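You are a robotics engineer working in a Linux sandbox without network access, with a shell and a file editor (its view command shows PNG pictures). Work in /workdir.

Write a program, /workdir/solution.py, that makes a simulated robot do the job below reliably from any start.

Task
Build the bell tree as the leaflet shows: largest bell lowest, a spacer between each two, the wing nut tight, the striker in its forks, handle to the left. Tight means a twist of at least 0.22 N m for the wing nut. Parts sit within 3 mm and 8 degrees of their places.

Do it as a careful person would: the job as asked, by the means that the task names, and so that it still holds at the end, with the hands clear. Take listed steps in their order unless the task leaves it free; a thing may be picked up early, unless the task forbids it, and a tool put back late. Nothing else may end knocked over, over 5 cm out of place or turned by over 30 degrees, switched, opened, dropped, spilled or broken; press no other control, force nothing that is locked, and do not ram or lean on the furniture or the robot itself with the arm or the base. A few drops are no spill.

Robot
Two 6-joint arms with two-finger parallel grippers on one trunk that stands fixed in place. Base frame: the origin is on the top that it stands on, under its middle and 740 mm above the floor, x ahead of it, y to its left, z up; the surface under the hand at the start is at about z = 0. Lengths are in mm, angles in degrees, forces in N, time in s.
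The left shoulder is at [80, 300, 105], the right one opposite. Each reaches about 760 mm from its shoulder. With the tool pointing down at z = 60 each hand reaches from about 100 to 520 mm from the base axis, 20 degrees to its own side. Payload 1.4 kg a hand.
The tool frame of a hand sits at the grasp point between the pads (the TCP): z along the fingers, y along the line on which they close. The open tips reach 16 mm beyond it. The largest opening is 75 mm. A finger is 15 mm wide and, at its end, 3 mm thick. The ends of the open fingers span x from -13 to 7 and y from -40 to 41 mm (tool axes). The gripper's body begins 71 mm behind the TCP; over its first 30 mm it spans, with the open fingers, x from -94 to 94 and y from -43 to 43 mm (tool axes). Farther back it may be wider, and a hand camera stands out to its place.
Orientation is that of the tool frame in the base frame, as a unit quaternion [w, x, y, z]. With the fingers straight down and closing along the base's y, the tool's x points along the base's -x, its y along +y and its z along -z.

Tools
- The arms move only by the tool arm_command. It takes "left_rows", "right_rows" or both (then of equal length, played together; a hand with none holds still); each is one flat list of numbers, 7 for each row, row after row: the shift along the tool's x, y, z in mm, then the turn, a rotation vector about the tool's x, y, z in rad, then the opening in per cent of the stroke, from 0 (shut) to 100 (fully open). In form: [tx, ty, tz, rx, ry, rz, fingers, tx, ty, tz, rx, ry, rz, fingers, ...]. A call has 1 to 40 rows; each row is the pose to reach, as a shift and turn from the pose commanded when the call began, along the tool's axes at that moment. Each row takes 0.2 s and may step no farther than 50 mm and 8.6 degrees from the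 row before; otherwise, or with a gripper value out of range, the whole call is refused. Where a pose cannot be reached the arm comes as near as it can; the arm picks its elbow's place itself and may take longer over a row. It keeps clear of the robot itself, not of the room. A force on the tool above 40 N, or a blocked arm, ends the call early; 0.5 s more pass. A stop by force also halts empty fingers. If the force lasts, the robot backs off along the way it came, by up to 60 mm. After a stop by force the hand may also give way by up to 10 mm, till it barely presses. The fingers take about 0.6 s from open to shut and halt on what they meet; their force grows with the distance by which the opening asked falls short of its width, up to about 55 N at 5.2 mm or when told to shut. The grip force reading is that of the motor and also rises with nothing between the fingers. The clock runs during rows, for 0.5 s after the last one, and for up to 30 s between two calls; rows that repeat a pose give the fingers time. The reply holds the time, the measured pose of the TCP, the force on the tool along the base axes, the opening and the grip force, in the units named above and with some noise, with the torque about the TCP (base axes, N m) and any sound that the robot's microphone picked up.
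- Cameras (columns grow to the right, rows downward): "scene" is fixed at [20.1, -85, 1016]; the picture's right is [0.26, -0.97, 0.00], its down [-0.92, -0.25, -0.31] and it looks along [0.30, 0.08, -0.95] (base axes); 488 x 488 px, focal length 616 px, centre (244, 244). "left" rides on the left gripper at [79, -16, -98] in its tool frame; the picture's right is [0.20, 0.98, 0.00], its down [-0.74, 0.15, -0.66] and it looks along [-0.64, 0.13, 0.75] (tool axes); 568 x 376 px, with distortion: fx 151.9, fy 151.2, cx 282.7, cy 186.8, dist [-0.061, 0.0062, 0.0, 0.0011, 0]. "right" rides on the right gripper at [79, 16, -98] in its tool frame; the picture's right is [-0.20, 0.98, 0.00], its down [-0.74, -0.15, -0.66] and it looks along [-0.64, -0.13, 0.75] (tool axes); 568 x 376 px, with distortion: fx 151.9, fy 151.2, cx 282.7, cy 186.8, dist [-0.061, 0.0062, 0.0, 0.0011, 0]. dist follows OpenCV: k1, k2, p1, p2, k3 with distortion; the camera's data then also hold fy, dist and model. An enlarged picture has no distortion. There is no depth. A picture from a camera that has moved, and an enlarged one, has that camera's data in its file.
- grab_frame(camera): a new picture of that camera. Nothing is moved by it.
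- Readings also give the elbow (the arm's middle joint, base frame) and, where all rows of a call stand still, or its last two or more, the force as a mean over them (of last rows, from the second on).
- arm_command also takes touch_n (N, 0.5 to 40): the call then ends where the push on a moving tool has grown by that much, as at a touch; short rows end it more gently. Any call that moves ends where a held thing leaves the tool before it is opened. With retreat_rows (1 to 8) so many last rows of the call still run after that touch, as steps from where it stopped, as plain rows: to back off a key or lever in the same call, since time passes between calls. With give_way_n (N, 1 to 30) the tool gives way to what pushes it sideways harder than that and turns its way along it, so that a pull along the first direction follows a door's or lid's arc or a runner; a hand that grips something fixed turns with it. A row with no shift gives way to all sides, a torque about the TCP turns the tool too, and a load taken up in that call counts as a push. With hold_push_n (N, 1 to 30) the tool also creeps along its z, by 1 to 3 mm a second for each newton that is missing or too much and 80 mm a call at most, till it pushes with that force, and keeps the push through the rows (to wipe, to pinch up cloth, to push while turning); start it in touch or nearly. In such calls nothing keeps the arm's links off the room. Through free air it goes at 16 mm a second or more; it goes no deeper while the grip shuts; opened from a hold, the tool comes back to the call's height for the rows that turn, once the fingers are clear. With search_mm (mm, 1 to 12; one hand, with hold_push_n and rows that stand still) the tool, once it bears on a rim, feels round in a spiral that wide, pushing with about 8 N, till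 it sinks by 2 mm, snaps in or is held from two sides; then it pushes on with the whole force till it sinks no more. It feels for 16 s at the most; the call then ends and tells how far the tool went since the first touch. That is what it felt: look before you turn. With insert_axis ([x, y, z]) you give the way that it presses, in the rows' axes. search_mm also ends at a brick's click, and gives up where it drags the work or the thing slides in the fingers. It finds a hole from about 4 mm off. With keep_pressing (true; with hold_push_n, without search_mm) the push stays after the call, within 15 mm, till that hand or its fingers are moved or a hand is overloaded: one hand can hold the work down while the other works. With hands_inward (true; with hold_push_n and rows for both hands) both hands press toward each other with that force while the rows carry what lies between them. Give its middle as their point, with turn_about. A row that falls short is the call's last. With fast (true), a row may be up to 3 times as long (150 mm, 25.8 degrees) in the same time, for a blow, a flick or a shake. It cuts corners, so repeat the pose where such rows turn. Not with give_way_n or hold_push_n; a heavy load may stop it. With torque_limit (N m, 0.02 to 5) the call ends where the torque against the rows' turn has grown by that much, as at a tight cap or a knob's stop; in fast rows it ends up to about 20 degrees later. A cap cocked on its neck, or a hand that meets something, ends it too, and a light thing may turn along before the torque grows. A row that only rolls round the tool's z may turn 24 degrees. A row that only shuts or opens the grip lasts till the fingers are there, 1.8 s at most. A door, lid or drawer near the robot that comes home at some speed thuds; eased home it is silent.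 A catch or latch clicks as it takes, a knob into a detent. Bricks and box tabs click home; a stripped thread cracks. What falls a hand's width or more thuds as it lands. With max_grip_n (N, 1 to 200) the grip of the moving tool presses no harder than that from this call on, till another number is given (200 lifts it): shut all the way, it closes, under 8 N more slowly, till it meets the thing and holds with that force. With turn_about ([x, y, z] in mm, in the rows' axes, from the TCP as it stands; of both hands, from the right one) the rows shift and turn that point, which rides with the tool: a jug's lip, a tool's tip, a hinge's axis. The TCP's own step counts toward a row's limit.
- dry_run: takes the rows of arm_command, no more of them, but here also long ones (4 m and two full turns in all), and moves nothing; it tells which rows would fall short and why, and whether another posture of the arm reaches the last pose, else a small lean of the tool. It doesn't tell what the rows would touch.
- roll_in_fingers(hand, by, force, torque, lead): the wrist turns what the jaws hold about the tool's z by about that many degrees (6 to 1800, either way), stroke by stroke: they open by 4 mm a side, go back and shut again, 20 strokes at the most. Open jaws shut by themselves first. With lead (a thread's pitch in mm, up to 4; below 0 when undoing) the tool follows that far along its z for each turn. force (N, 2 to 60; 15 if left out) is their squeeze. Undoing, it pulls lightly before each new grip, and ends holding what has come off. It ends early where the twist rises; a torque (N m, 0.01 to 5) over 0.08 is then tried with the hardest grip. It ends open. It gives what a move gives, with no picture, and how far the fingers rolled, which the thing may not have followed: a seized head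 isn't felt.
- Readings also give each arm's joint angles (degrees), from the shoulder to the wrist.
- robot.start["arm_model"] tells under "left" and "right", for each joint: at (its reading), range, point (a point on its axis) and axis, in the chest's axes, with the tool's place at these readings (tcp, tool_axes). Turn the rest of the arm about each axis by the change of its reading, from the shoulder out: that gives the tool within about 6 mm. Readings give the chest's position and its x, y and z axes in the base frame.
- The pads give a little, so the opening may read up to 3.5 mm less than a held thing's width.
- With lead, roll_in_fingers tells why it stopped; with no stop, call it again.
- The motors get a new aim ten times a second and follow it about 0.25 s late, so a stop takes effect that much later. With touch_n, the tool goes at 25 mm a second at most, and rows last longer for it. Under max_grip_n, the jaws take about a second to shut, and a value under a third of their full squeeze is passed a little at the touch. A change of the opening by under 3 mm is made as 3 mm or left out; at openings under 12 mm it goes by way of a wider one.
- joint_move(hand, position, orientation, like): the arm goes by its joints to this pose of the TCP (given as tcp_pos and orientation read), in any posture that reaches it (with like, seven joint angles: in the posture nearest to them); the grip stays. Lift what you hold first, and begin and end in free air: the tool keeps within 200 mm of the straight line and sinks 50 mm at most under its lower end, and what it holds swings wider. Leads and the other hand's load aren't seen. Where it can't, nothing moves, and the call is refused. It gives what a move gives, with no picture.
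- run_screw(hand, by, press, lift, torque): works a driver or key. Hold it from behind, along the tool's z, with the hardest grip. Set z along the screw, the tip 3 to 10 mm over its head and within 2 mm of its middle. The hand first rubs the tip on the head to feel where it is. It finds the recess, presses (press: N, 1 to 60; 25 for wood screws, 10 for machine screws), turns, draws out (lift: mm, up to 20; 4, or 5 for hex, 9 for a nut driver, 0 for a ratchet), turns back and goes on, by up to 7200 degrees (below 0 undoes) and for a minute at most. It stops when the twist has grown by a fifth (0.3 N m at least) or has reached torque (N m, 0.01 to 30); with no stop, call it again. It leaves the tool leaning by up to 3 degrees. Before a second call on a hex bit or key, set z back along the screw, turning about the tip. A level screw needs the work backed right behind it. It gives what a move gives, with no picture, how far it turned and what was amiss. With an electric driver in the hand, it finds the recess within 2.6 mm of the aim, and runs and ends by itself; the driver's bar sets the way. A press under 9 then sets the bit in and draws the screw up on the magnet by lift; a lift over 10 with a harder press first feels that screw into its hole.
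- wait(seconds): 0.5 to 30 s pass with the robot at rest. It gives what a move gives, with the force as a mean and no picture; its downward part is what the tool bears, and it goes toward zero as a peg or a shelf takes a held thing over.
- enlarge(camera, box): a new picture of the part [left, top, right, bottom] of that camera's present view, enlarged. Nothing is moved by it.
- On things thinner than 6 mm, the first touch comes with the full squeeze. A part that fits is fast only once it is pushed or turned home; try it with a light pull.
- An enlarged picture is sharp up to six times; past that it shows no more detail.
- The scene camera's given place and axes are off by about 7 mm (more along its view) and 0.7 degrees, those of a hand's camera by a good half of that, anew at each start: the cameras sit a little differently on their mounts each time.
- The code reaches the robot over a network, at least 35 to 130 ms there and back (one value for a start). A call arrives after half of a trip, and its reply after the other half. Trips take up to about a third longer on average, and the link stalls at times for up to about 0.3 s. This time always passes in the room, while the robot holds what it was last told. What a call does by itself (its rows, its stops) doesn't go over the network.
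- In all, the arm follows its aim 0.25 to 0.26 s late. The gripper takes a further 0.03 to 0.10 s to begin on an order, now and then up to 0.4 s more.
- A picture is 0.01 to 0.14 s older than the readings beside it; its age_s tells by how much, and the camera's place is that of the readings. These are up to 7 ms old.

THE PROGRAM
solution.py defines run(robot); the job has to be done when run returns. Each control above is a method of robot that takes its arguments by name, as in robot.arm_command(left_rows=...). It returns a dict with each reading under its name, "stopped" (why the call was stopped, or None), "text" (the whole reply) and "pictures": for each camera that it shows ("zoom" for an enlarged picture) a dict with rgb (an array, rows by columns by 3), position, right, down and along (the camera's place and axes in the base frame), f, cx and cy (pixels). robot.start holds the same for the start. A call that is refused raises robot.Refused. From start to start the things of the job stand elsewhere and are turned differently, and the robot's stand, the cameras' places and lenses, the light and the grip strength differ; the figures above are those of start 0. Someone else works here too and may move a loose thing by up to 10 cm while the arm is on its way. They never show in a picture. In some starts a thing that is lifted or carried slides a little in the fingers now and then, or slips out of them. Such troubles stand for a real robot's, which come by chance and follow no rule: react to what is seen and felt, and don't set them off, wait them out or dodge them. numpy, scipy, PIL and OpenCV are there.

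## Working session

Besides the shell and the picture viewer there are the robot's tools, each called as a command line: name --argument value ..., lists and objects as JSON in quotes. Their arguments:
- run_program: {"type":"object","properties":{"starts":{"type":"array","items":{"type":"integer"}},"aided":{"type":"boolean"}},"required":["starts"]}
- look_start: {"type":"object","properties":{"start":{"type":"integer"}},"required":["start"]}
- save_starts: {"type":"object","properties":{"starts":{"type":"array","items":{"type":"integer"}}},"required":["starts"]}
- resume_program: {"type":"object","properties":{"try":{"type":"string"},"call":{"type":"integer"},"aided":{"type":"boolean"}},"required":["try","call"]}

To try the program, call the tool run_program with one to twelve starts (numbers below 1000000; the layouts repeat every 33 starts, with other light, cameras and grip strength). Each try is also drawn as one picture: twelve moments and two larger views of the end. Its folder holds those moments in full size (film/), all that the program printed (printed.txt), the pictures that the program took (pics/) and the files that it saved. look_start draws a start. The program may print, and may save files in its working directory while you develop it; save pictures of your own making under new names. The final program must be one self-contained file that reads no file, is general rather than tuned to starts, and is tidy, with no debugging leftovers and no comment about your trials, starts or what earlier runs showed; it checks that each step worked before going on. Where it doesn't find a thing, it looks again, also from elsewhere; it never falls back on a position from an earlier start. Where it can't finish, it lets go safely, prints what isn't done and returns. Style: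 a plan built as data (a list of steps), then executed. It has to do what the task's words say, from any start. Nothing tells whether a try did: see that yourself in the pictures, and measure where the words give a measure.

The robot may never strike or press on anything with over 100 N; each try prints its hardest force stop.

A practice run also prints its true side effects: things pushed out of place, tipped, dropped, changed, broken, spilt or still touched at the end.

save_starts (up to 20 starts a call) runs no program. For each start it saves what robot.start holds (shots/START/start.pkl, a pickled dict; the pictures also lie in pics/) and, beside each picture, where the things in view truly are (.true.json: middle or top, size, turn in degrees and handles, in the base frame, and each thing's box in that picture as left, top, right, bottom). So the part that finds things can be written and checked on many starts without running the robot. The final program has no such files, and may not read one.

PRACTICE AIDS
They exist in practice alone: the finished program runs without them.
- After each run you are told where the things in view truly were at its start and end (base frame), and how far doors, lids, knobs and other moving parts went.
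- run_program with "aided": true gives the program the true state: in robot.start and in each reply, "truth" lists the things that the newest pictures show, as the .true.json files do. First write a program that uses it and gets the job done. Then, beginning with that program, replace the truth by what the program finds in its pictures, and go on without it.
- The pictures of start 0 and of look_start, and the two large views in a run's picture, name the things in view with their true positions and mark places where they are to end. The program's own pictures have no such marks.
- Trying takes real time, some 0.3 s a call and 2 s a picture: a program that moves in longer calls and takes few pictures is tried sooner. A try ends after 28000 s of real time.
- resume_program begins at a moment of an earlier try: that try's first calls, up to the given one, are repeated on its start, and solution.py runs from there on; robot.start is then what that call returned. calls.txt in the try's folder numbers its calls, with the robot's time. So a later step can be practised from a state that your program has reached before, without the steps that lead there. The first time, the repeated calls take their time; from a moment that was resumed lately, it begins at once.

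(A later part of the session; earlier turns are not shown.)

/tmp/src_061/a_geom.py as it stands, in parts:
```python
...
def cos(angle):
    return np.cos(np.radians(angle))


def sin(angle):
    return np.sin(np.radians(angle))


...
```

run_program --starts '[330,332,335,350,357,359,361,298,304,309,315,320]'

```text
start 330: the program ran to its end; ended at 1191 s after 917 calls; force stops 5, the hardest at 46 N; side effects: none; picture: runs/061_start330/film.png
truly, at the start (base frame, mm): bell tree stand middle [368.0, 7.0, 89.0], turned -159.0 degrees; cup bell middle [400.0, -170.0, 18.0], turned -91.0 degrees; spacer middle [152.0, 54.0, 5.0], turned -121.0 degrees; cup bell middle [427.0, 324.0, 17.0], turned -125.0 degrees; spacer middle [251.0, 159.0, 5.0], turned -77.0 degrees; cup bell middle [307.0, -288.0, 16.0], turned -7.0 degrees; spacer middle [323.0, 151.0, 5.0], turned 88.0 degrees; cup bell middle [426.0, 174.0, 15.0], turned 132.0 degrees; spacer middle [288.0, 333.0, 5.0], turned -54.0 degrees; cup bell middle [459.0, -291.0, 14.0], turned -70.0 degrees; spacer middle [110.0, 234.0, 5.0], turned -125.0 degrees; cup bell middle [299.0, -172.0, 13.0], turned -81.0 degrees; striker middle [160.0, -180.0, 7.0], turned -106.0 degrees; wing nut middle [186.0, 219.0, 9.0], turned 178.0 degrees; leaflet middle [598.0, 23.0, 133.0], turned -89.0 degrees
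truly, at the end (base frame, mm): bell tree stand middle [368.0, 7.0, 89.0], turned -159.0 degrees; cup bell middle [373.0, -6.0, 44.0], turned -105.0 degrees; cup bell middle [373.0, -6.0, 65.0], turned 161.0 degrees; cup bell middle [373.0, -5.0, 87.0], turned 17.0 degrees; spacer middle [373.0, -5.0, 129.0], turned 22.0 degrees; cup bell middle [374.0, -6.0, 109.0], turned 53.0 degrees; spacer middle [373.0, -5.0, 108.0], turned -130.0 degrees; cup bell middle [373.0, -5.0, 131.0], turned -44.0 degrees; cup bell middle [373.0, -6.0, 153.0], turned -57.0 degrees; striker middle [160.0, -180.0, 7.0], turned -106.0 degrees; wing nut middle [250.0, 5.0, 8.0], turned 62.0 degrees
Could not yet start the wing nut on the thread: the left arm was stopped on its way.
Could not yet start the wing nut on the thread: the right hand was stopped.
Could not yet start the wing nut on the thread: the right hand was stopped.
Could not yet start the wing nut on the thread: the fingers missed the nut.
Could not yet start the wing nut on the thread: the right hand was stopped.
Could not yet start the wing nut on the thread: the right hand was stopped.
Could not yet start the wing nut on the thread: the fingers missed the nut.
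Could not yet start the wing nut on the thread: the right hand was stopped.
Not done: start the wing nut on the thread; turn the wing nut tight; lay the striker in its forks; slide the striker to the middle; take the hands away.

start 332: the program ran to its end; ended at 1590 s after 1054 calls; force stops 0; side effects: none; picture: runs/061_start332/film.png
truly, at the start (base frame, mm): bell tree stand middle [307.0, 116.0, 89.0], turned 98.0 degrees; cup bell middle [398.0, -62.0, 18.0], turned -79.0 degrees; spacer middle [241.0, 257.0, 5.0], turned -87.0 degrees; cup bell middle [396.0, 417.0, 17.0], turned -93.0 degrees; spacer middle [160.0, 265.0, 5.0], turned 59.0 degrees; cup bell middle [312.0, -229.0, 16.0], turned -83.0 degrees; spacer middle [327.0, 258.0, 5.0], turned -80.0 degrees; cup bell middle [411.0, 306.0, 15.0], turned -111.0 degrees; spacer middle [268.0, 332.0, 5.0], turned -84.0 degrees; cup bell middle [413.0, -257.0, 14.0], turned -72.0 degrees; spacer middle [317.0, 438.0, 5.0], turned -63.0 degrees; cup bell middle [294.0, -47.0, 13.0], turned -90.0 degrees; striker middle [194.0, -107.0, 7.0], turned -119.0 degrees; wing nut middle [288.0, 271.0, 11.0], turned -101.0 degrees; leaflet middle [594.0, 47.0, 133.0], turned -96.0 degrees
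truly, at the end (base frame, mm): bell tree stand middle [307.0, 116.0, 89.0], turned 98.0 degrees; cup bell middle [294.0, 114.0, 43.0], turned -17.0 degrees; cup bell middle [293.0, 114.0, 65.0], turned -152.0 degrees; cup bell middle [294.0, 114.0, 87.0], turned -25.0 degrees; spacer middle [294.0, 114.0, 108.0], turned -141.0 degrees; cup bell middle [294.0, 114.0, 109.0], turned -153.0 degrees; spacer middle [294.0, 114.0, 87.0], turned 144.0 degrees; cup bell middle [293.0, 114.0, 131.0], turned -15.0 degrees; spacer middle [293.0, 114.0, 66.0], turned -124.0 degrees; cup bell middle [293.0, 114.0, 153.0], turned -135.0 degrees; striker middle [360.0, 115.0, 32.0], turned 98.0 degrees; wing nut middle [293.0, 114.0, 176.0], turned -60.0 degrees; leaflet middle [594.0, 47.0, 133.0], turned -96.0 degrees
The bell tree is built.

start 335: the program ran to its end; ended at 1507 s after 1010 calls; force stops 0; side effects: none; picture: runs/061_start335/film.png
truly, at the start (base frame, mm): bell tree stand middle [417.0, -190.0, 89.0], turned 38.0 degrees; cup bell middle [659.0, -252.0, 18.0], turned -62.0 degrees; spacer middle [233.0, -187.0, 5.0], turned -125.0 degrees; cup bell middle [210.0, 68.0, 17.0], turned -20.0 degrees; spacer middle [265.0, -124.0, 5.0], turned -41.0 degrees; cup bell middle [627.0, -400.0, 16.0], turned -49.0 degrees; spacer middle [265.0, -218.0, 5.0], turned -135.0 degrees; cup bell middle [336.0, 0.0, 15.0], turned -41.0 degrees; spacer middle [281.0, -59.0, 5.0], turned -31.0 degrees; cup bell middle [766.0, -311.0, 14.0], turned -46.0 degrees; spacer middle [65.0, -108.0, 5.0], turned -34.0 degrees; cup bell middle [544.0, -296.0, 13.0], turned -150.0 degrees; striker middle [571.0, -459.0, 7.0], turned -52.0 degrees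; wing nut middle [326.0, -106.0, 11.0], turned -37.0 degrees; leaflet middle [674.0, 27.0, 133.0], turned -37.0 degrees
truly, at the end (base frame, mm): bell tree stand middle [417.0, -190.0, 89.0], turned 38.0 degrees; cup bell middle [409.0, -180.0, 43.0], turned -97.0 degrees; cup bell middle [409.0, -180.0, 65.0], turned -3.0 degrees; cup bell middle [409.0, -180.0, 87.0], turned -52.0 degrees; cup bell middle [409.0, -180.0, 109.0], turned -35.0 degrees; cup bell middle [409.0, -179.0, 131.0], turned -59.0 degrees; cup bell middle [409.0, -180.0, 153.0], turned -170.0 degrees; striker middle [444.0, -235.0, 32.0], turned 38.0 degrees; wing nut middle [409.0, -180.0, 176.0], turned 26.0 degrees
The bell tree is built.

start 350: the program ran to its end; ended at 1419 s after 964 calls; force stops 0; side effects: none; picture: runs/061_start350/film.png
truly, at the start (base frame, mm): bell tree stand middle [335.0, 109.0, 89.0], turned 85.0 degrees; cup bell middle [399.0, -74.0, 18.0], turned -82.0 degrees; spacer middle [212.0, 128.0, 5.0], turned -120.0 degrees; cup bell middle [383.0, 412.0, 17.0], turned -77.0 degrees; spacer middle [288.0, 260.0, 5.0], turned -116.0 degrees; cup bell middle [305.0, -190.0, 16.0], turned -90.0 degrees; spacer middle [291.0, 389.0, 5.0], turned -60.0 degrees; cup bell middle [411.0, 301.0, 15.0], turned -3.0 degrees; spacer middle [143.0, 290.0, 5.0], turned -83.0 degrees; cup bell middle [481.0, -209.0, 14.0], turned 24.0 degrees; spacer middle [108.0, 362.0, 5.0], turned -60.0 degrees; cup bell middle [165.0, -62.0, 13.0], turned -89.0 degrees; striker middle [234.0, -128.0, 7.0], turned -90.0 degrees; wing nut middle [315.0, 317.0, 11.0], turned -125.0 degrees; leaflet middle [612.0, 143.0, 133.0], turned -95.0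 degrees
truly, at the end (base frame, mm): bell tree stand middle [335.0, 109.0, 89.0], turned 85.0 degrees; cup bell middle [322.0, 110.0, 43.0], turned -88.0 degrees; cup bell middle [322.0, 111.0, 65.0], turned -136.0 degrees; spacer middle [322.0, 110.0, 108.0], turned 178.0 degrees; cup bell middle [321.0, 111.0, 87.0], turned -79.0 degrees; spacer middle [322.0, 111.0, 87.0], turned -128.0 degrees; cup bell middle [322.0, 111.0, 109.0], turned -50.0 degrees; cup bell middle [322.0, 110.0, 131.0], turned 57.0 degrees; cup bell middle [322.0, 110.0, 153.0], turned -149.0 degrees; striker middle [387.0, 97.0, 32.0], turned 85.0 degrees; wing nut middle [322.0, 110.0, 176.0], turned 139.0 degrees; leaflet middle [612.0, 143.0, 133.0], turned -95.0 degrees
The bell tree is built.

start 357: the program ran to its end; ended at 2224 s after 1751 calls; force stops 0; side effects: none; picture: runs/061_start357/film.png
truly, at the start (base frame, mm): bell tree stand middle [394.0, -294.0, 89.0], turned -141.0 degrees; cup bell middle [647.0, -230.0, 18.0], turned -61.0 degrees; spacer middle [324.0, -180.0, 5.0], turned -26.0 degrees; cup bell middle [250.0, 105.0, 17.0], turned -59.0 degrees; spacer middle [313.0, -55.0, 5.0], turned 47.0 degrees; cup bell middle [663.0, -448.0, 16.0], turned -45.0 degrees; spacer middle [164.0, -203.0, 5.0], turned -30.0 degrees; cup bell middle [421.0, -46.0, 15.0], turned -97.0 degrees; spacer middle [237.0, -74.0, 5.0], turned -26.0 degrees; cup bell middle [712.0, -348.0, 14.0], turned -49.0 degrees; spacer middle [131.0, -65.0, 5.0], turned -34.0 degrees; cup bell middle [578.0, -351.0, 13.0], turned -29.0 degrees; striker middle [519.0, -459.0, 7.0], turned -19.0 degrees; wing nut middle [327.0, -111.0, 9.0], turned -69.0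 degrees; leaflet middle [545.0, 81.0, 133.0], turned -48.0 degrees
truly, at the end (base frame, mm): bell tree stand middle [394.0, -294.0, 89.0], turned -141.0 degrees; cup bell middle [402.0, -304.0, 43.0], turned -110.0 degrees; cup bell middle [403.0, -304.0, 65.0], turned -70.0 degrees; spacer middle [403.0, -304.0, 66.0], turned -53.0 degrees; cup bell middle [402.0, -304.0, 87.0], turned -35.0 degrees; cup bell middle [402.0, -304.0, 109.0], turned -102.0 degrees; cup bell middle [402.0, -304.0, 131.0], turned -84.0 degrees; cup bell middle [402.0, -304.0, 153.0], turned -97.0 degrees; striker middle [367.0, -248.0, 32.0], turned -142.0 degrees; wing nut middle [402.0, -304.0, 176.0], turned -2.0 degrees; leaflet middle [545.0, 81.0, 133.0], turned -48.0 degrees
Could not yet put the 80 mm bell on the rod: the 80 mm bell does not go on the rod.
The bell tree is built.

start 359: the program ran to its end; ended at 2060 s after 1532 calls; force stops 0; side effects: none; picture: runs/061_start359/film.png
truly, at the start (base frame, mm): bell tree stand middle [407.0, -62.0, 89.0], turned -144.0 degrees; cup bell middle [576.0, -181.0, 18.0], turned -134.0 degrees; cup bell middle [197.0, 136.0, 17.0], turned -54.0 degrees; spacer middle [197.0, -179.0, 5.0], turned -40.0 degrees; cup bell middle [585.0, -372.0, 16.0], turned -46.0 degrees; cup bell middle [354.0, 102.0, 15.0], turned 26.0 degrees; cup bell middle [679.0, -325.0, 14.0], turned -26.0 degrees; spacer middle [41.0, 85.0, 5.0], turned 44.0 degrees; cup bell middle [345.0, -271.0, 13.0], turned 160.0 degrees; striker middle [443.0, -404.0, 7.0], turned -43.0 degrees; wing nut middle [237.0, 30.0, 11.0], turned -27.0 degrees; leaflet middle [562.0, 149.0, 133.0], turned -49.0 degrees
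truly, at the end (base frame, mm): bell tree stand middle [407.0, -62.0, 89.0], turned -144.0 degrees; cup bell middle [415.0, -73.0, 43.0], turned -142.0 degrees; cup bell middle [415.0, -73.0, 65.0], turned -122.0 degrees; cup bell middle [414.0, -73.0, 87.0], turned -34.0 degrees; cup bell middle [414.0, -73.0, 109.0], turned -77.0 degrees; cup bell middle [415.0, -74.0, 131.0], turned -47.0 degrees; cup bell middle [415.0, -74.0, 153.0], turned 165.0 degrees; striker middle [381.0, -16.0, 32.0], turned -144.0 degrees; wing nut middle [415.0, -73.0, 176.0], turned 37.0 degrees; leaflet middle [562.0, 149.0, 133.0], turned -49.0 degrees
Could not yet put the 72 mm bell on the rod: the 72 mm bell is no longer where it was.
The bell tree is built.

start 361: the simulator could not run this start; take another

start 298: the program ran to its end; ended at 1784 s after 1278 calls; force stops 0; side effects: none; picture: runs/061_start298/film.png
truly, at the start (base frame, mm): bell tree stand middle [178.0, -12.0, 89.0], turned -123.0 degrees; cup bell middle [382.0, -53.0, 18.0], turned -53.0 degrees; spacer middle [267.0, 147.0, 5.0], turned -158.0 degrees; cup bell middle [332.0, 349.0, 17.0], turned -17.0 degrees; spacer middle [242.0, 195.0, 5.0], turned -85.0 degrees; cup bell middle [314.0, -289.0, 16.0], turned -91.0 degrees; spacer middle [196.0, 176.0, 5.0], turned -93.0 degrees; cup bell middle [350.0, 90.0, 15.0], turned -121.0 degrees; spacer middle [120.0, 172.0, 5.0], turned 67.0 degrees; cup bell middle [523.0, -296.0, 14.0], turned -78.0 degrees; spacer middle [149.0, 355.0, 5.0], turned -120.0 degrees; cup bell middle [378.0, -181.0, 13.0], turned -79.0 degrees; striker middle [237.0, -257.0, 7.0], turned -92.0 degrees; wing nut middle [336.0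, 203.0, 9.0], turned -35.0 degrees; leaflet middle [623.0, 63.0, 133.0], turned -85.0 degrees
truly, at the end (base frame, mm): bell tree stand middle [178.0, -12.0, 89.0], turned -123.0 degrees; cup bell middle [189.0, -19.0, 43.0], turned -9.0 degrees; cup bell middle [190.0, -19.0, 65.0], turned -89.0 degrees; cup bell middle [189.0, -20.0, 87.0], turned -49.0 degrees; cup bell middle [190.0, -19.0, 109.0], turned 112.0 degrees; cup bell middle [190.0, -20.0, 131.0], turned -39.0 degrees; cup bell middle [190.0, -19.0, 153.0], turned -52.0 degrees; striker middle [139.0, 23.0, 32.0], turned -124.0 degrees; wing nut middle [189.0, -19.0, 176.0], turned -116.0 degrees
Could not yet put the 72 mm bell on the rod: the left hand was stopped.
Could not yet put the 72 mm bell on the rod: the left arm was stopped on its way.
The bell tree is built.

start 304: the program ran to its end; ended at 1559 s after 1050 calls; force stops 0; side effects: none; picture: runs/061_start304/film.png
truly, at the start (base frame, mm): bell tree stand middle [338.0, -158.0, 89.0], turned -114.0 degrees; cup bell middle [556.0, -193.0, 18.0], turned -139.0 degrees; spacer middle [225.0, -39.0, 5.0], turned -31.0 degrees; cup bell middle [148.0, 134.0, 17.0], turned -11.0 degrees; spacer middle [266.0, 29.0, 5.0], turned -19.0 degrees; cup bell middle [562.0, -343.0, 16.0], turned -45.0 degrees; spacer middle [118.0, -159.0, 5.0], turned -179.0 degrees; cup bell middle [411.0, 52.0, 15.0], turned -37.0 degrees; spacer middle [145.0, -13.0, 5.0], turned -38.0 degrees; cup bell middle [689.0, -291.0, 14.0], turned -61.0 degrees; spacer middle [93.0, -18.0, 5.0], turned -65.0 degrees; cup bell middle [477.0, -263.0, 13.0], turned -177.0 degrees; striker middle [458.0, -404.0, 7.0], turned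 -46.0 degrees; wing nut middle [134.0, -74.0, 11.0], turned -20.0 degrees; leaflet middle [633.0, 52.0, 133.0], turned -44.0 degrees
truly, at the end (base frame, mm): bell tree stand middle [338.0, -158.0, 89.0], turned -114.0 degrees; cup bell middle [350.0, -163.0, 43.0], turned -151.0 degrees; cup bell middle [350.0, -164.0, 65.0], turned -77.0 degrees; cup bell middle [350.0, -163.0, 87.0], turned -42.0 degrees; cup bell middle [350.0, -164.0, 109.0], turned -95.0 degrees; cup bell middle [350.0, -163.0, 131.0], turned -94.0 degrees; cup bell middle [351.0, -163.0, 153.0], turned -158.0 degrees; striker middle [293.0, -129.0, 32.0], turned -114.0 degrees; wing nut middle [350.0, -163.0, 176.0], turned -167.0 degrees
The bell tree is built.

start 309: the program ran to its end; ended at 1506 s after 972 calls; force stops 0; side effects: none; picture: runs/061_start309/film.png
truly, at the start (base frame, mm): bell tree stand middle [245.0, -59.0, 89.0], turned -67.0 degrees; cup bell middle [429.0, -235.0, 18.0], turned -100.0 degrees; spacer middle [199.0, 90.0, 5.0], turned 94.0 degrees; cup bell middle [342.0, 277.0, 17.0], turned -98.0 degrees; spacer middle [267.0, 128.0, 5.0], turned -63.0 degrees; cup bell middle [306.0, -339.0, 16.0], turned -90.0 degrees; spacer middle [371.0, 61.0, 5.0], turned -60.0 degrees; cup bell middle [445.0, 136.0, 15.0], turned -100.0 degrees; spacer middle [118.0, 116.0, 5.0], turned -89.0 degrees; cup bell middle [467.0, -363.0, 14.0], turned -64.0 degrees; spacer middle [162.0, 318.0, 5.0], turned 2.0 degrees; cup bell middle [313.0, -220.0, 13.0], turned -85.0 degrees; striker middle [220.0, -283.0, 7.0], turned -84.0 degrees; wing nut middle [324.0, 101.0, 11.0], turned -95.0 degrees; leaflet middle [633.0, -42.0,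 133.0], turned -85.0 degrees
truly, at the end (base frame, mm): bell tree stand middle [245.0, -59.0, 89.0], turned -67.0 degrees; cup bell middle [257.0, -54.0, 43.0], turned -70.0 degrees; cup bell middle [257.0, -54.0, 65.0], turned -180.0 degrees; cup bell middle [257.0, -54.0, 87.0], turned -73.0 degrees; spacer middle [257.0, -55.0, 129.0], turned -151.0 degrees; cup bell middle [258.0, -54.0, 109.0], turned 164.0 degrees; cup bell middle [257.0, -54.0, 131.0], turned -21.0 degrees; cup bell middle [257.0, -54.0, 153.0], turned -52.0 degrees; striker middle [195.0, -73.0, 32.0], turned -67.0 degrees; wing nut middle [257.0, -54.0, 176.0], turned -60.0 degrees
The bell tree is built.

start 315: the program ran to its end; ended at 1459 s after 1027 calls; force stops 0; side effects: none; picture: runs/061_start315/film.png
truly, at the start (base frame, mm): bell tree stand middle [321.0, -141.0, 89.0], turned -123.0 degrees; cup bell middle [579.0, -184.0, 18.0], turned -28.0 degrees; spacer middle [186.0, -103.0, 5.0], turned -26.0 degrees; cup bell middle [164.0, 140.0, 17.0], turned -120.0 degrees; spacer middle [116.0, -178.0, 5.0], turned 84.0 degrees; cup bell middle [562.0, -343.0, 16.0], turned -45.0 degrees; spacer middle [126.0, -111.0, 5.0], turned -38.0 degrees; cup bell middle [307.0, 77.0, 15.0], turned -70.0 degrees; spacer middle [103.0, -37.0, 5.0], turned -61.0 degrees; cup bell middle [641.0, -297.0, 14.0], turned -48.0 degrees; spacer middle [121.0, 53.0, 5.0], turned -47.0 degrees; cup bell middle [490.0, -270.0, 13.0], turned -45.0 degrees; striker middle [291.0, -370.0, 7.0], turned -84.0 degrees; wing nut middle [250.0, -9.0, 11.0], turned -47.0 degrees; leaflet middle [622.0, 67.0, 133.0], turned -51.0 degrees
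truly, at the end (base frame, mm): bell tree stand middle [321.0, -141.0, 89.0], turned -123.0 degrees; cup bell middle [332.0, -148.0, 43.0], turned -29.0 degrees; cup bell middle [332.0, -148.0, 65.0], turned -172.0 degrees; cup bell middle [333.0, -148.0, 87.0], turned -28.0 degrees; cup bell middle [332.0, -148.0, 109.0], turned -134.0 degrees; cup bell middle [332.0, -148.0, 131.0], turned -53.0 degrees; cup bell middle [332.0, -148.0, 153.0], turned -31.0 degrees; striker middle [281.0, -106.0, 32.0], turned -123.0 degrees; wing nut middle [332.0, -148.0, 176.0], turned -76.0 degrees
The bell tree is built.

start 320: the program ran to its end; ended at 1630 s after 1159 calls; force stops 0; side effects: none; picture: runs/061_start320/film.png
truly, at the start (base frame, mm): bell tree stand middle [367.0, 20.0, 89.0], turned -161.0 degrees; cup bell middle [420.0, -176.0, 18.0], turned -71.0 degrees; spacer middle [196.0, 129.0, 5.0], turned -138.0 degrees; cup bell middle [438.0, 290.0, 17.0], turned -111.0 degrees; spacer middle [102.0, 96.0, 5.0], turned 53.0 degrees; cup bell middle [311.0, -308.0, 16.0], turned -94.0 degrees; spacer middle [120.0, 143.0, 5.0], turned 94.0 degrees; cup bell middle [410.0, 177.0, 15.0], turned -82.0 degrees; spacer middle [246.0, 227.0, 5.0], turned -94.0 degrees; cup bell middle [483.0, -328.0, 14.0], turned -110.0 degrees; spacer middle [150.0, 302.0, 5.0], turned -115.0 degrees; cup bell middle [304.0, -169.0, 13.0], turned -84.0 degrees; striker middle [188.0, -99.0, 7.0], turned -60.0 degrees; wing nut middle [312.0, 150.0, 11.0], turned -96.0 degrees; leaflet middle [627.0, 24.0, 133.0], turned -84.0 degrees
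truly, at the end (base frame, mm): bell tree stand middle [367.0, 20.0, 89.0], turned -161.0 degrees; cup bell middle [371.0, 8.0, 43.0], turned -25.0 degrees; cup bell middle [371.0, 8.0, 65.0], turned -168.0 degrees; cup bell middle [371.0, 8.0, 87.0], turned -97.0 degrees; cup bell middle [371.0, 8.0, 109.0], turned -175.0 degrees; cup bell middle [371.0, 7.0, 131.0], turned -120.0 degrees; cup bell middle [371.0, 7.0, 153.0], turned -125.0 degrees; striker middle [358.0, 72.0, 32.0], turned -161.0 degrees; wing nut middle [371.0, 8.0, 176.0], turned -49.0 degrees
Could not yet put a spacer on the 80 mm bell: the left arm was stopped on its way.
Could not yet put a spacer on the 64 mm bell: the left hand was stopped.
The bell tree is built.
```

View /workdir/runs/061_start330/film.png

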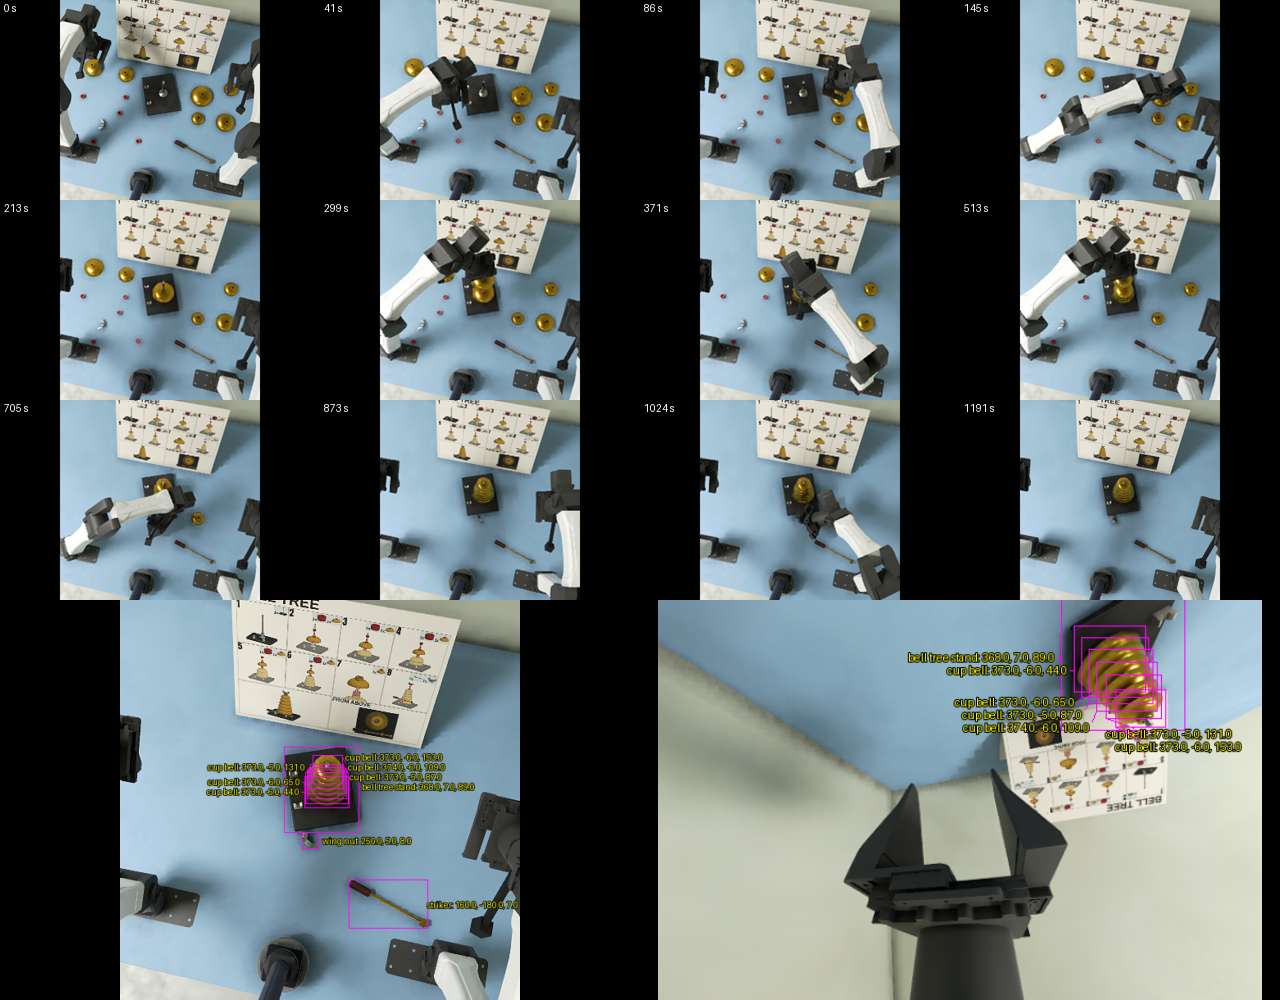

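```bash
cd /workdir; ls runs/061_start330 | head; ls runs/061_start330/pics | wc -l; ls runs/061_start330/pics | tail -150 | grep png | tr '\n' ' '; tail -260 runs/061_start330/calls.txt | cut -c1-120 | awk '{printf "%s | ", $0} END{print ""}'
python3 - <<'E'
import numpy as np
for k,st,yaw,s in [(332,(307,116),98,(360,115)),(335,(417,-190),38,(444,-235)),(350,(335,109),85,(387,97)),(357,(394,-294),-141,(367,-248)),(359,(407,-62),-144,(381,-16)),(298,(178,-12),-123,(139,23)),(304,(338,-158),-114,(293,-129)),(309,(245,-59),-67,(195,-73)),(315,(321,-141),-123,(281,-106)),(320,(367,20),-161,(358,72))]:
    a=np.radians(-yaw); d=np.array(s)-st; l=np.array([[np.cos(a),-np.sin(a)],[np.sin(a),np.cos(a)]])@d
    print(k,(l-[-7.5,-52.5]).round(1))
E
```

```text
calls.txt
film
film.png
pics
printed.txt
solution.py
544
628_zoom.png 633_zoom.png 635_zoom.png 636_zoom.png 637_zoom.png 646_zoom.png 647_zoom.png 654_zoom.png 655_zoom.png 656_zoom.png 660_zoom.png 663_zoom.png 665_zoom.png 669_zoom.png 671_zoom.png 672_zoom.png 673_zoom.png 678_zoom.png 679_zoom.png 683_zoom.png 684_zoom.png 691_zoom.png 692_zoom.png 693_zoom.png 702_zoom.png 707_zoom.png 709_zoom.png 721_zoom.png 736_zoom.png 737_zoom.png 738_zoom.png 740_zoom.png 741_zoom.png 744_zoom.png 745_zoom.png 746_zoom.png 749_zoom.png 750_zoom.png 751_zoom.png 752_zoom.png 755_zoom.png 756_zoom.png 759_zoom.png 761_zoom.png 764_zoom.png 765_zoom.png 767_zoom.png 768_zoom.png 769_zoom.png 772_zoom.png 776_zoom.png 779_zoom.png 780_zoom.png 783_zoom.png 785_zoom.png 793_zoom.png 810_zoom.png 812_zoom.png 817_zoom.png 833_zoom.png 837_zoom.png 843_zoom.png 864_zoom.png 868_zoom.png 876_zoom.png 893_zoom.png 897_zoom.png 905_zoom.png 920_zoom.png 922_zoom.png 924_zoom.png 945_zoom.png 948_zoom.png 951_zoom.png 959_zoom.png 658 813.0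 s arm_command | 659 813.0 s enlarge | 660 814.9 s arm_command | 661 814.9 s enlarge | 662 816.8 s arm_command | 663 817.8 s arm_command | 664 818.8 s arm_command | 665 819.8 s arm_command | 666 820.8 s arm_command | 667 821.7 s arm_command | 668 822.7 s arm_command | 669 823.7 s arm_command | 670 826.3 s arm_command | 671 827.8 s arm_command | 672 827.9 s enlarge | 673 828.9 s dry_run | 674 829.0 s dry_run | 675 829.1 s dry_run | 676 836.5 s arm_command | 677 837.6 s wait | 678 838.4 s joint_move | 679 839.4 s arm_command | 680 840.9 s arm_command | 681 842.1 s arm_command | 682 843.7 s arm_command | 683 844.8 s wait | 684 845.7 s arm_command | 685 847.1 s arm_command | 686 851.0 s arm_command | 687 851.1 s enlarge | 688 851.6 s enlarge | 689 852.5 s enlarge | 690 857.9 s arm_command | 691 858.0 s enlarge | 692 858.5 s enlarge | 693 863.3 s arm_command | 694 866.4 s arm_command | 695 866.5 s enlarge | 696 866.9 s enlarge | 697 868.1 s enlarge | 698 873.0 s arm_command | 699 873.1 s enlarge | 700 873.5 s enlarge | 701 874.9 s enlarge | 702 875.9 s enlarge | 703 879.4 s arm_command | 704 881.7 s arm_command | 705 881.7 s enlarge | 706 882.0 s enlarge | 707 885.9 s arm_command | 708 888.1 s arm_command | 709 888.2 s enlarge | 710 893.7 s arm_command | 711 893.8 s enlarge | 712 899.0 s arm_command | 713 901.5 s arm_command | 714 901.6 s enlarge | 715 901.9 s enlarge | 716 905.9 s arm_command | 717 906.0 s enlarge | 718 906.4 s enlarge | 719 907.3 s enlarge | 720 912.5 s arm_command | 721 916.2 s arm_command | 722 916.3 s enlarge | 723 921.5 s arm_command | 724 924.9 s arm_command | 725 925.0 s enlarge | 726 929.5 s arm_command | 727 932.1 s arm_command | 728 932.1 s enlarge | 729 932.5 s enlarge | 730 939.2 s arm_command | 731 940.1 s arm_command | 732 940.2 s enlarge | 733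 942.4 s arm_command | 734 942.5 s enlarge | 735 944.8 s arm_command | 736 945.7 s arm_command | 737 946.7 s arm_command | 738 947.7 s arm_command | 739 948.7 s arm_command | 740 949.7 s arm_command | 741 950.7 s arm_command | 742 950.7 s enlarge | 743 952.9 s arm_command | 744 953.9 s arm_command | 745 955.0 s arm_command | 746 956.0 s wait | 747 957.0 s arm_command | 748 958.2 s arm_command | 749 959.2 s wait | 750 960.0 s joint_move | 751 961.0 s arm_command | 752 963.8 s arm_command | 753 965.4 s arm_command | 754 971.9 s arm_command | 755 973.0 s arm_command | 756 974.0 s arm_command | 757 975.0 s arm_command | 758 975.1 s enlarge | 759 977.3 s arm_command | 760 977.3 s enlarge | 761 979.1 s arm_command | 762 980.1 s arm_command | 763 981.0 s arm_command | 764 982.0 s arm_command | 765 982.1 s enlarge | 766 983.8 s arm_command | 767 984.8 s arm_command | 768 985.8 s arm_command | 769 987.1 s arm_command | 770 988.2 s wait | 771 989.1 s arm_command | 772 990.3 s arm_command | 773 991.4 s wait | 774 992.2 s joint_move | 775 993.1 s arm_command | 776 994.5 s arm_command | 777 996.1 s arm_command | 778 1003.3 s arm_command | 779 1004.3 s arm_command | 780 1005.3 s arm_command | 781 1005.3 s enlarge | 782 1007.7 s arm_command | 783 1008.6 s arm_command | 784 1009.7 s arm_command | 785 1009.8 s enlarge | 786 1011.7 s arm_command | 787 1012.9 s arm_command | 788 1013.8 s arm_command | 789 1014.8 s arm_command | 790 1015.8 s arm_command | 791 1015.9 s enlarge | 792 1017.7 s arm_command | 793 1018.7 s arm_command | 794 1019.7 s arm_command | 795 1020.6 s arm_command | 796 1021.6 s arm_command | 797 1022.6 s arm_command | 798 1023.6 s arm_command | 799 1024.8 s arm_command | 800 1028.9 s arm_command | 801 1030.0 s wait | 802 1031.0 s arm_command | 803 1032.2 s arm_command | 804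 1033.2 s wait | 805 1034.2 s arm_command | 806 1035.6 s arm_command | 807 1037.2 s arm_command | 808 1043.8 s arm_command | 809 1045.0 s arm_command | 810 1046.0 s arm_command | 811 1046.1 s enlarge | 812 1048.1 s arm_command | 813 1049.1 s arm_command | 814 1050.1 s arm_command | 815 1050.1 s enlarge | 816 1052.0 s arm_command | 817 1053.0 s arm_command | 818 1054.0 s arm_command | 819 1055.0 s arm_command | 820 1056.0 s arm_command | 821 1056.9 s arm_command | 822 1057.9 s arm_command | 823 1058.0 s enlarge | 824 1060.0 s arm_command | 825 1061.0 s arm_command | 826 1062.0 s arm_command | 827 1062.8 s arm_command | 828 1063.9 s wait | 829 1064.9 s arm_command | 830 1066.1 s arm_command | 831 1067.2 s wait | 832 1067.9 s joint_move | 833 1068.9 s arm_command | 834 1070.3 s arm_command | 835 1071.9 s arm_command | 836 1078.3 s arm_command | 837 1079.5 s arm_command | 838 1080.5 s arm_command | 839 1080.5 s enlarge | 840 1082.9 s arm_command | 841 1083.8 s arm_command | 842 1084.8 s arm_command | 843 1084.9 s enlarge | 844 1087.0 s arm_command | 845 1088.0 s arm_command | 846 1089.0 s arm_command | 847 1090.0 s arm_command | 848 1091.0 s arm_command | 849 1091.9 s arm_command | 850 1092.9 s arm_command | 851 1093.0 s enlarge | 852 1094.8 s arm_command | 853 1095.8 s arm_command | 854 1096.8 s arm_command | 855 1097.9 s wait | 856 1098.9 s arm_command | 857 1100.1 s arm_command | 858 1101.1 s wait | 859 1101.9 s joint_move | 860 1102.9 s arm_command | 861 1105.1 s arm_command | 862 1106.7 s arm_command | 863 1113.3 s arm_command | 864 1117.3 s arm_command | 865 1118.2 s arm_command | 866 1118.3 s enlarge | 867 1120.5 s arm_command | 868 1120.6 s enlarge | 869 1122.2 s arm_command | 870 1122.3 s enlarge | 871 1123.9 s arm_command | 872 1124.9 s arm_command | 873 1125.9 s arm_command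 | 874 1126.9 s arm_command | 875 1127.9 s arm_command | 876 1128.8 s arm_command | 877 1129.8 s arm_command | 878 1130.8 s arm_command | 879 1135.4 s arm_command | 880 1136.5 s wait | 881 1137.4 s arm_command | 882 1138.8 s arm_command | 883 1140.4 s arm_command | 884 1141.5 s wait | 885 1142.4 s arm_command | 886 1143.8 s arm_command | 887 1148.6 s arm_command | 888 1153.5 s arm_command | 889 1154.5 s arm_command | 890 1154.6 s enlarge | 891 1162.3 s arm_command | 892 1163.2 s arm_command | 893 1163.3 s enlarge | 894 1165.2 s arm_command | 895 1166.2 s arm_command | 896 1166.2 s enlarge | 897 1168.0 s arm_command | 898 1169.0 s arm_command | 899 1169.9 s arm_command | 900 1170.9 s arm_command | 901 1171.9 s arm_command | 902 1172.9 s arm_command | 903 1173.9 s arm_command | 904 1173.9 s enlarge | 905 1175.6 s arm_command | 906 1176.6 s arm_command | 907 1177.6 s arm_command | 908 1178.7 s arm_command | 909 1179.8 s wait | 910 1180.7 s arm_command | 911 1182.1 s arm_command | 912 1183.2 s wait | 913 1184.0 s joint_move | 914 1184.9 s arm_command | 915 1186.3 s arm_command | 916 1187.9 s arm_command | 917 1191.4 s arm_command | 
332 [-0.9  0.2]
335 [1.1 0.4]
350 [ 0.1 -0.3]
357 [-0.5 -0.2]
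359 [1.5 0. ]
298 [-0.6  0.7]
304 [-0.7 -0.4]
309 [0.9 1. ]
315 [-0.1 -0.1]
320 [-0.9  0.4]
```

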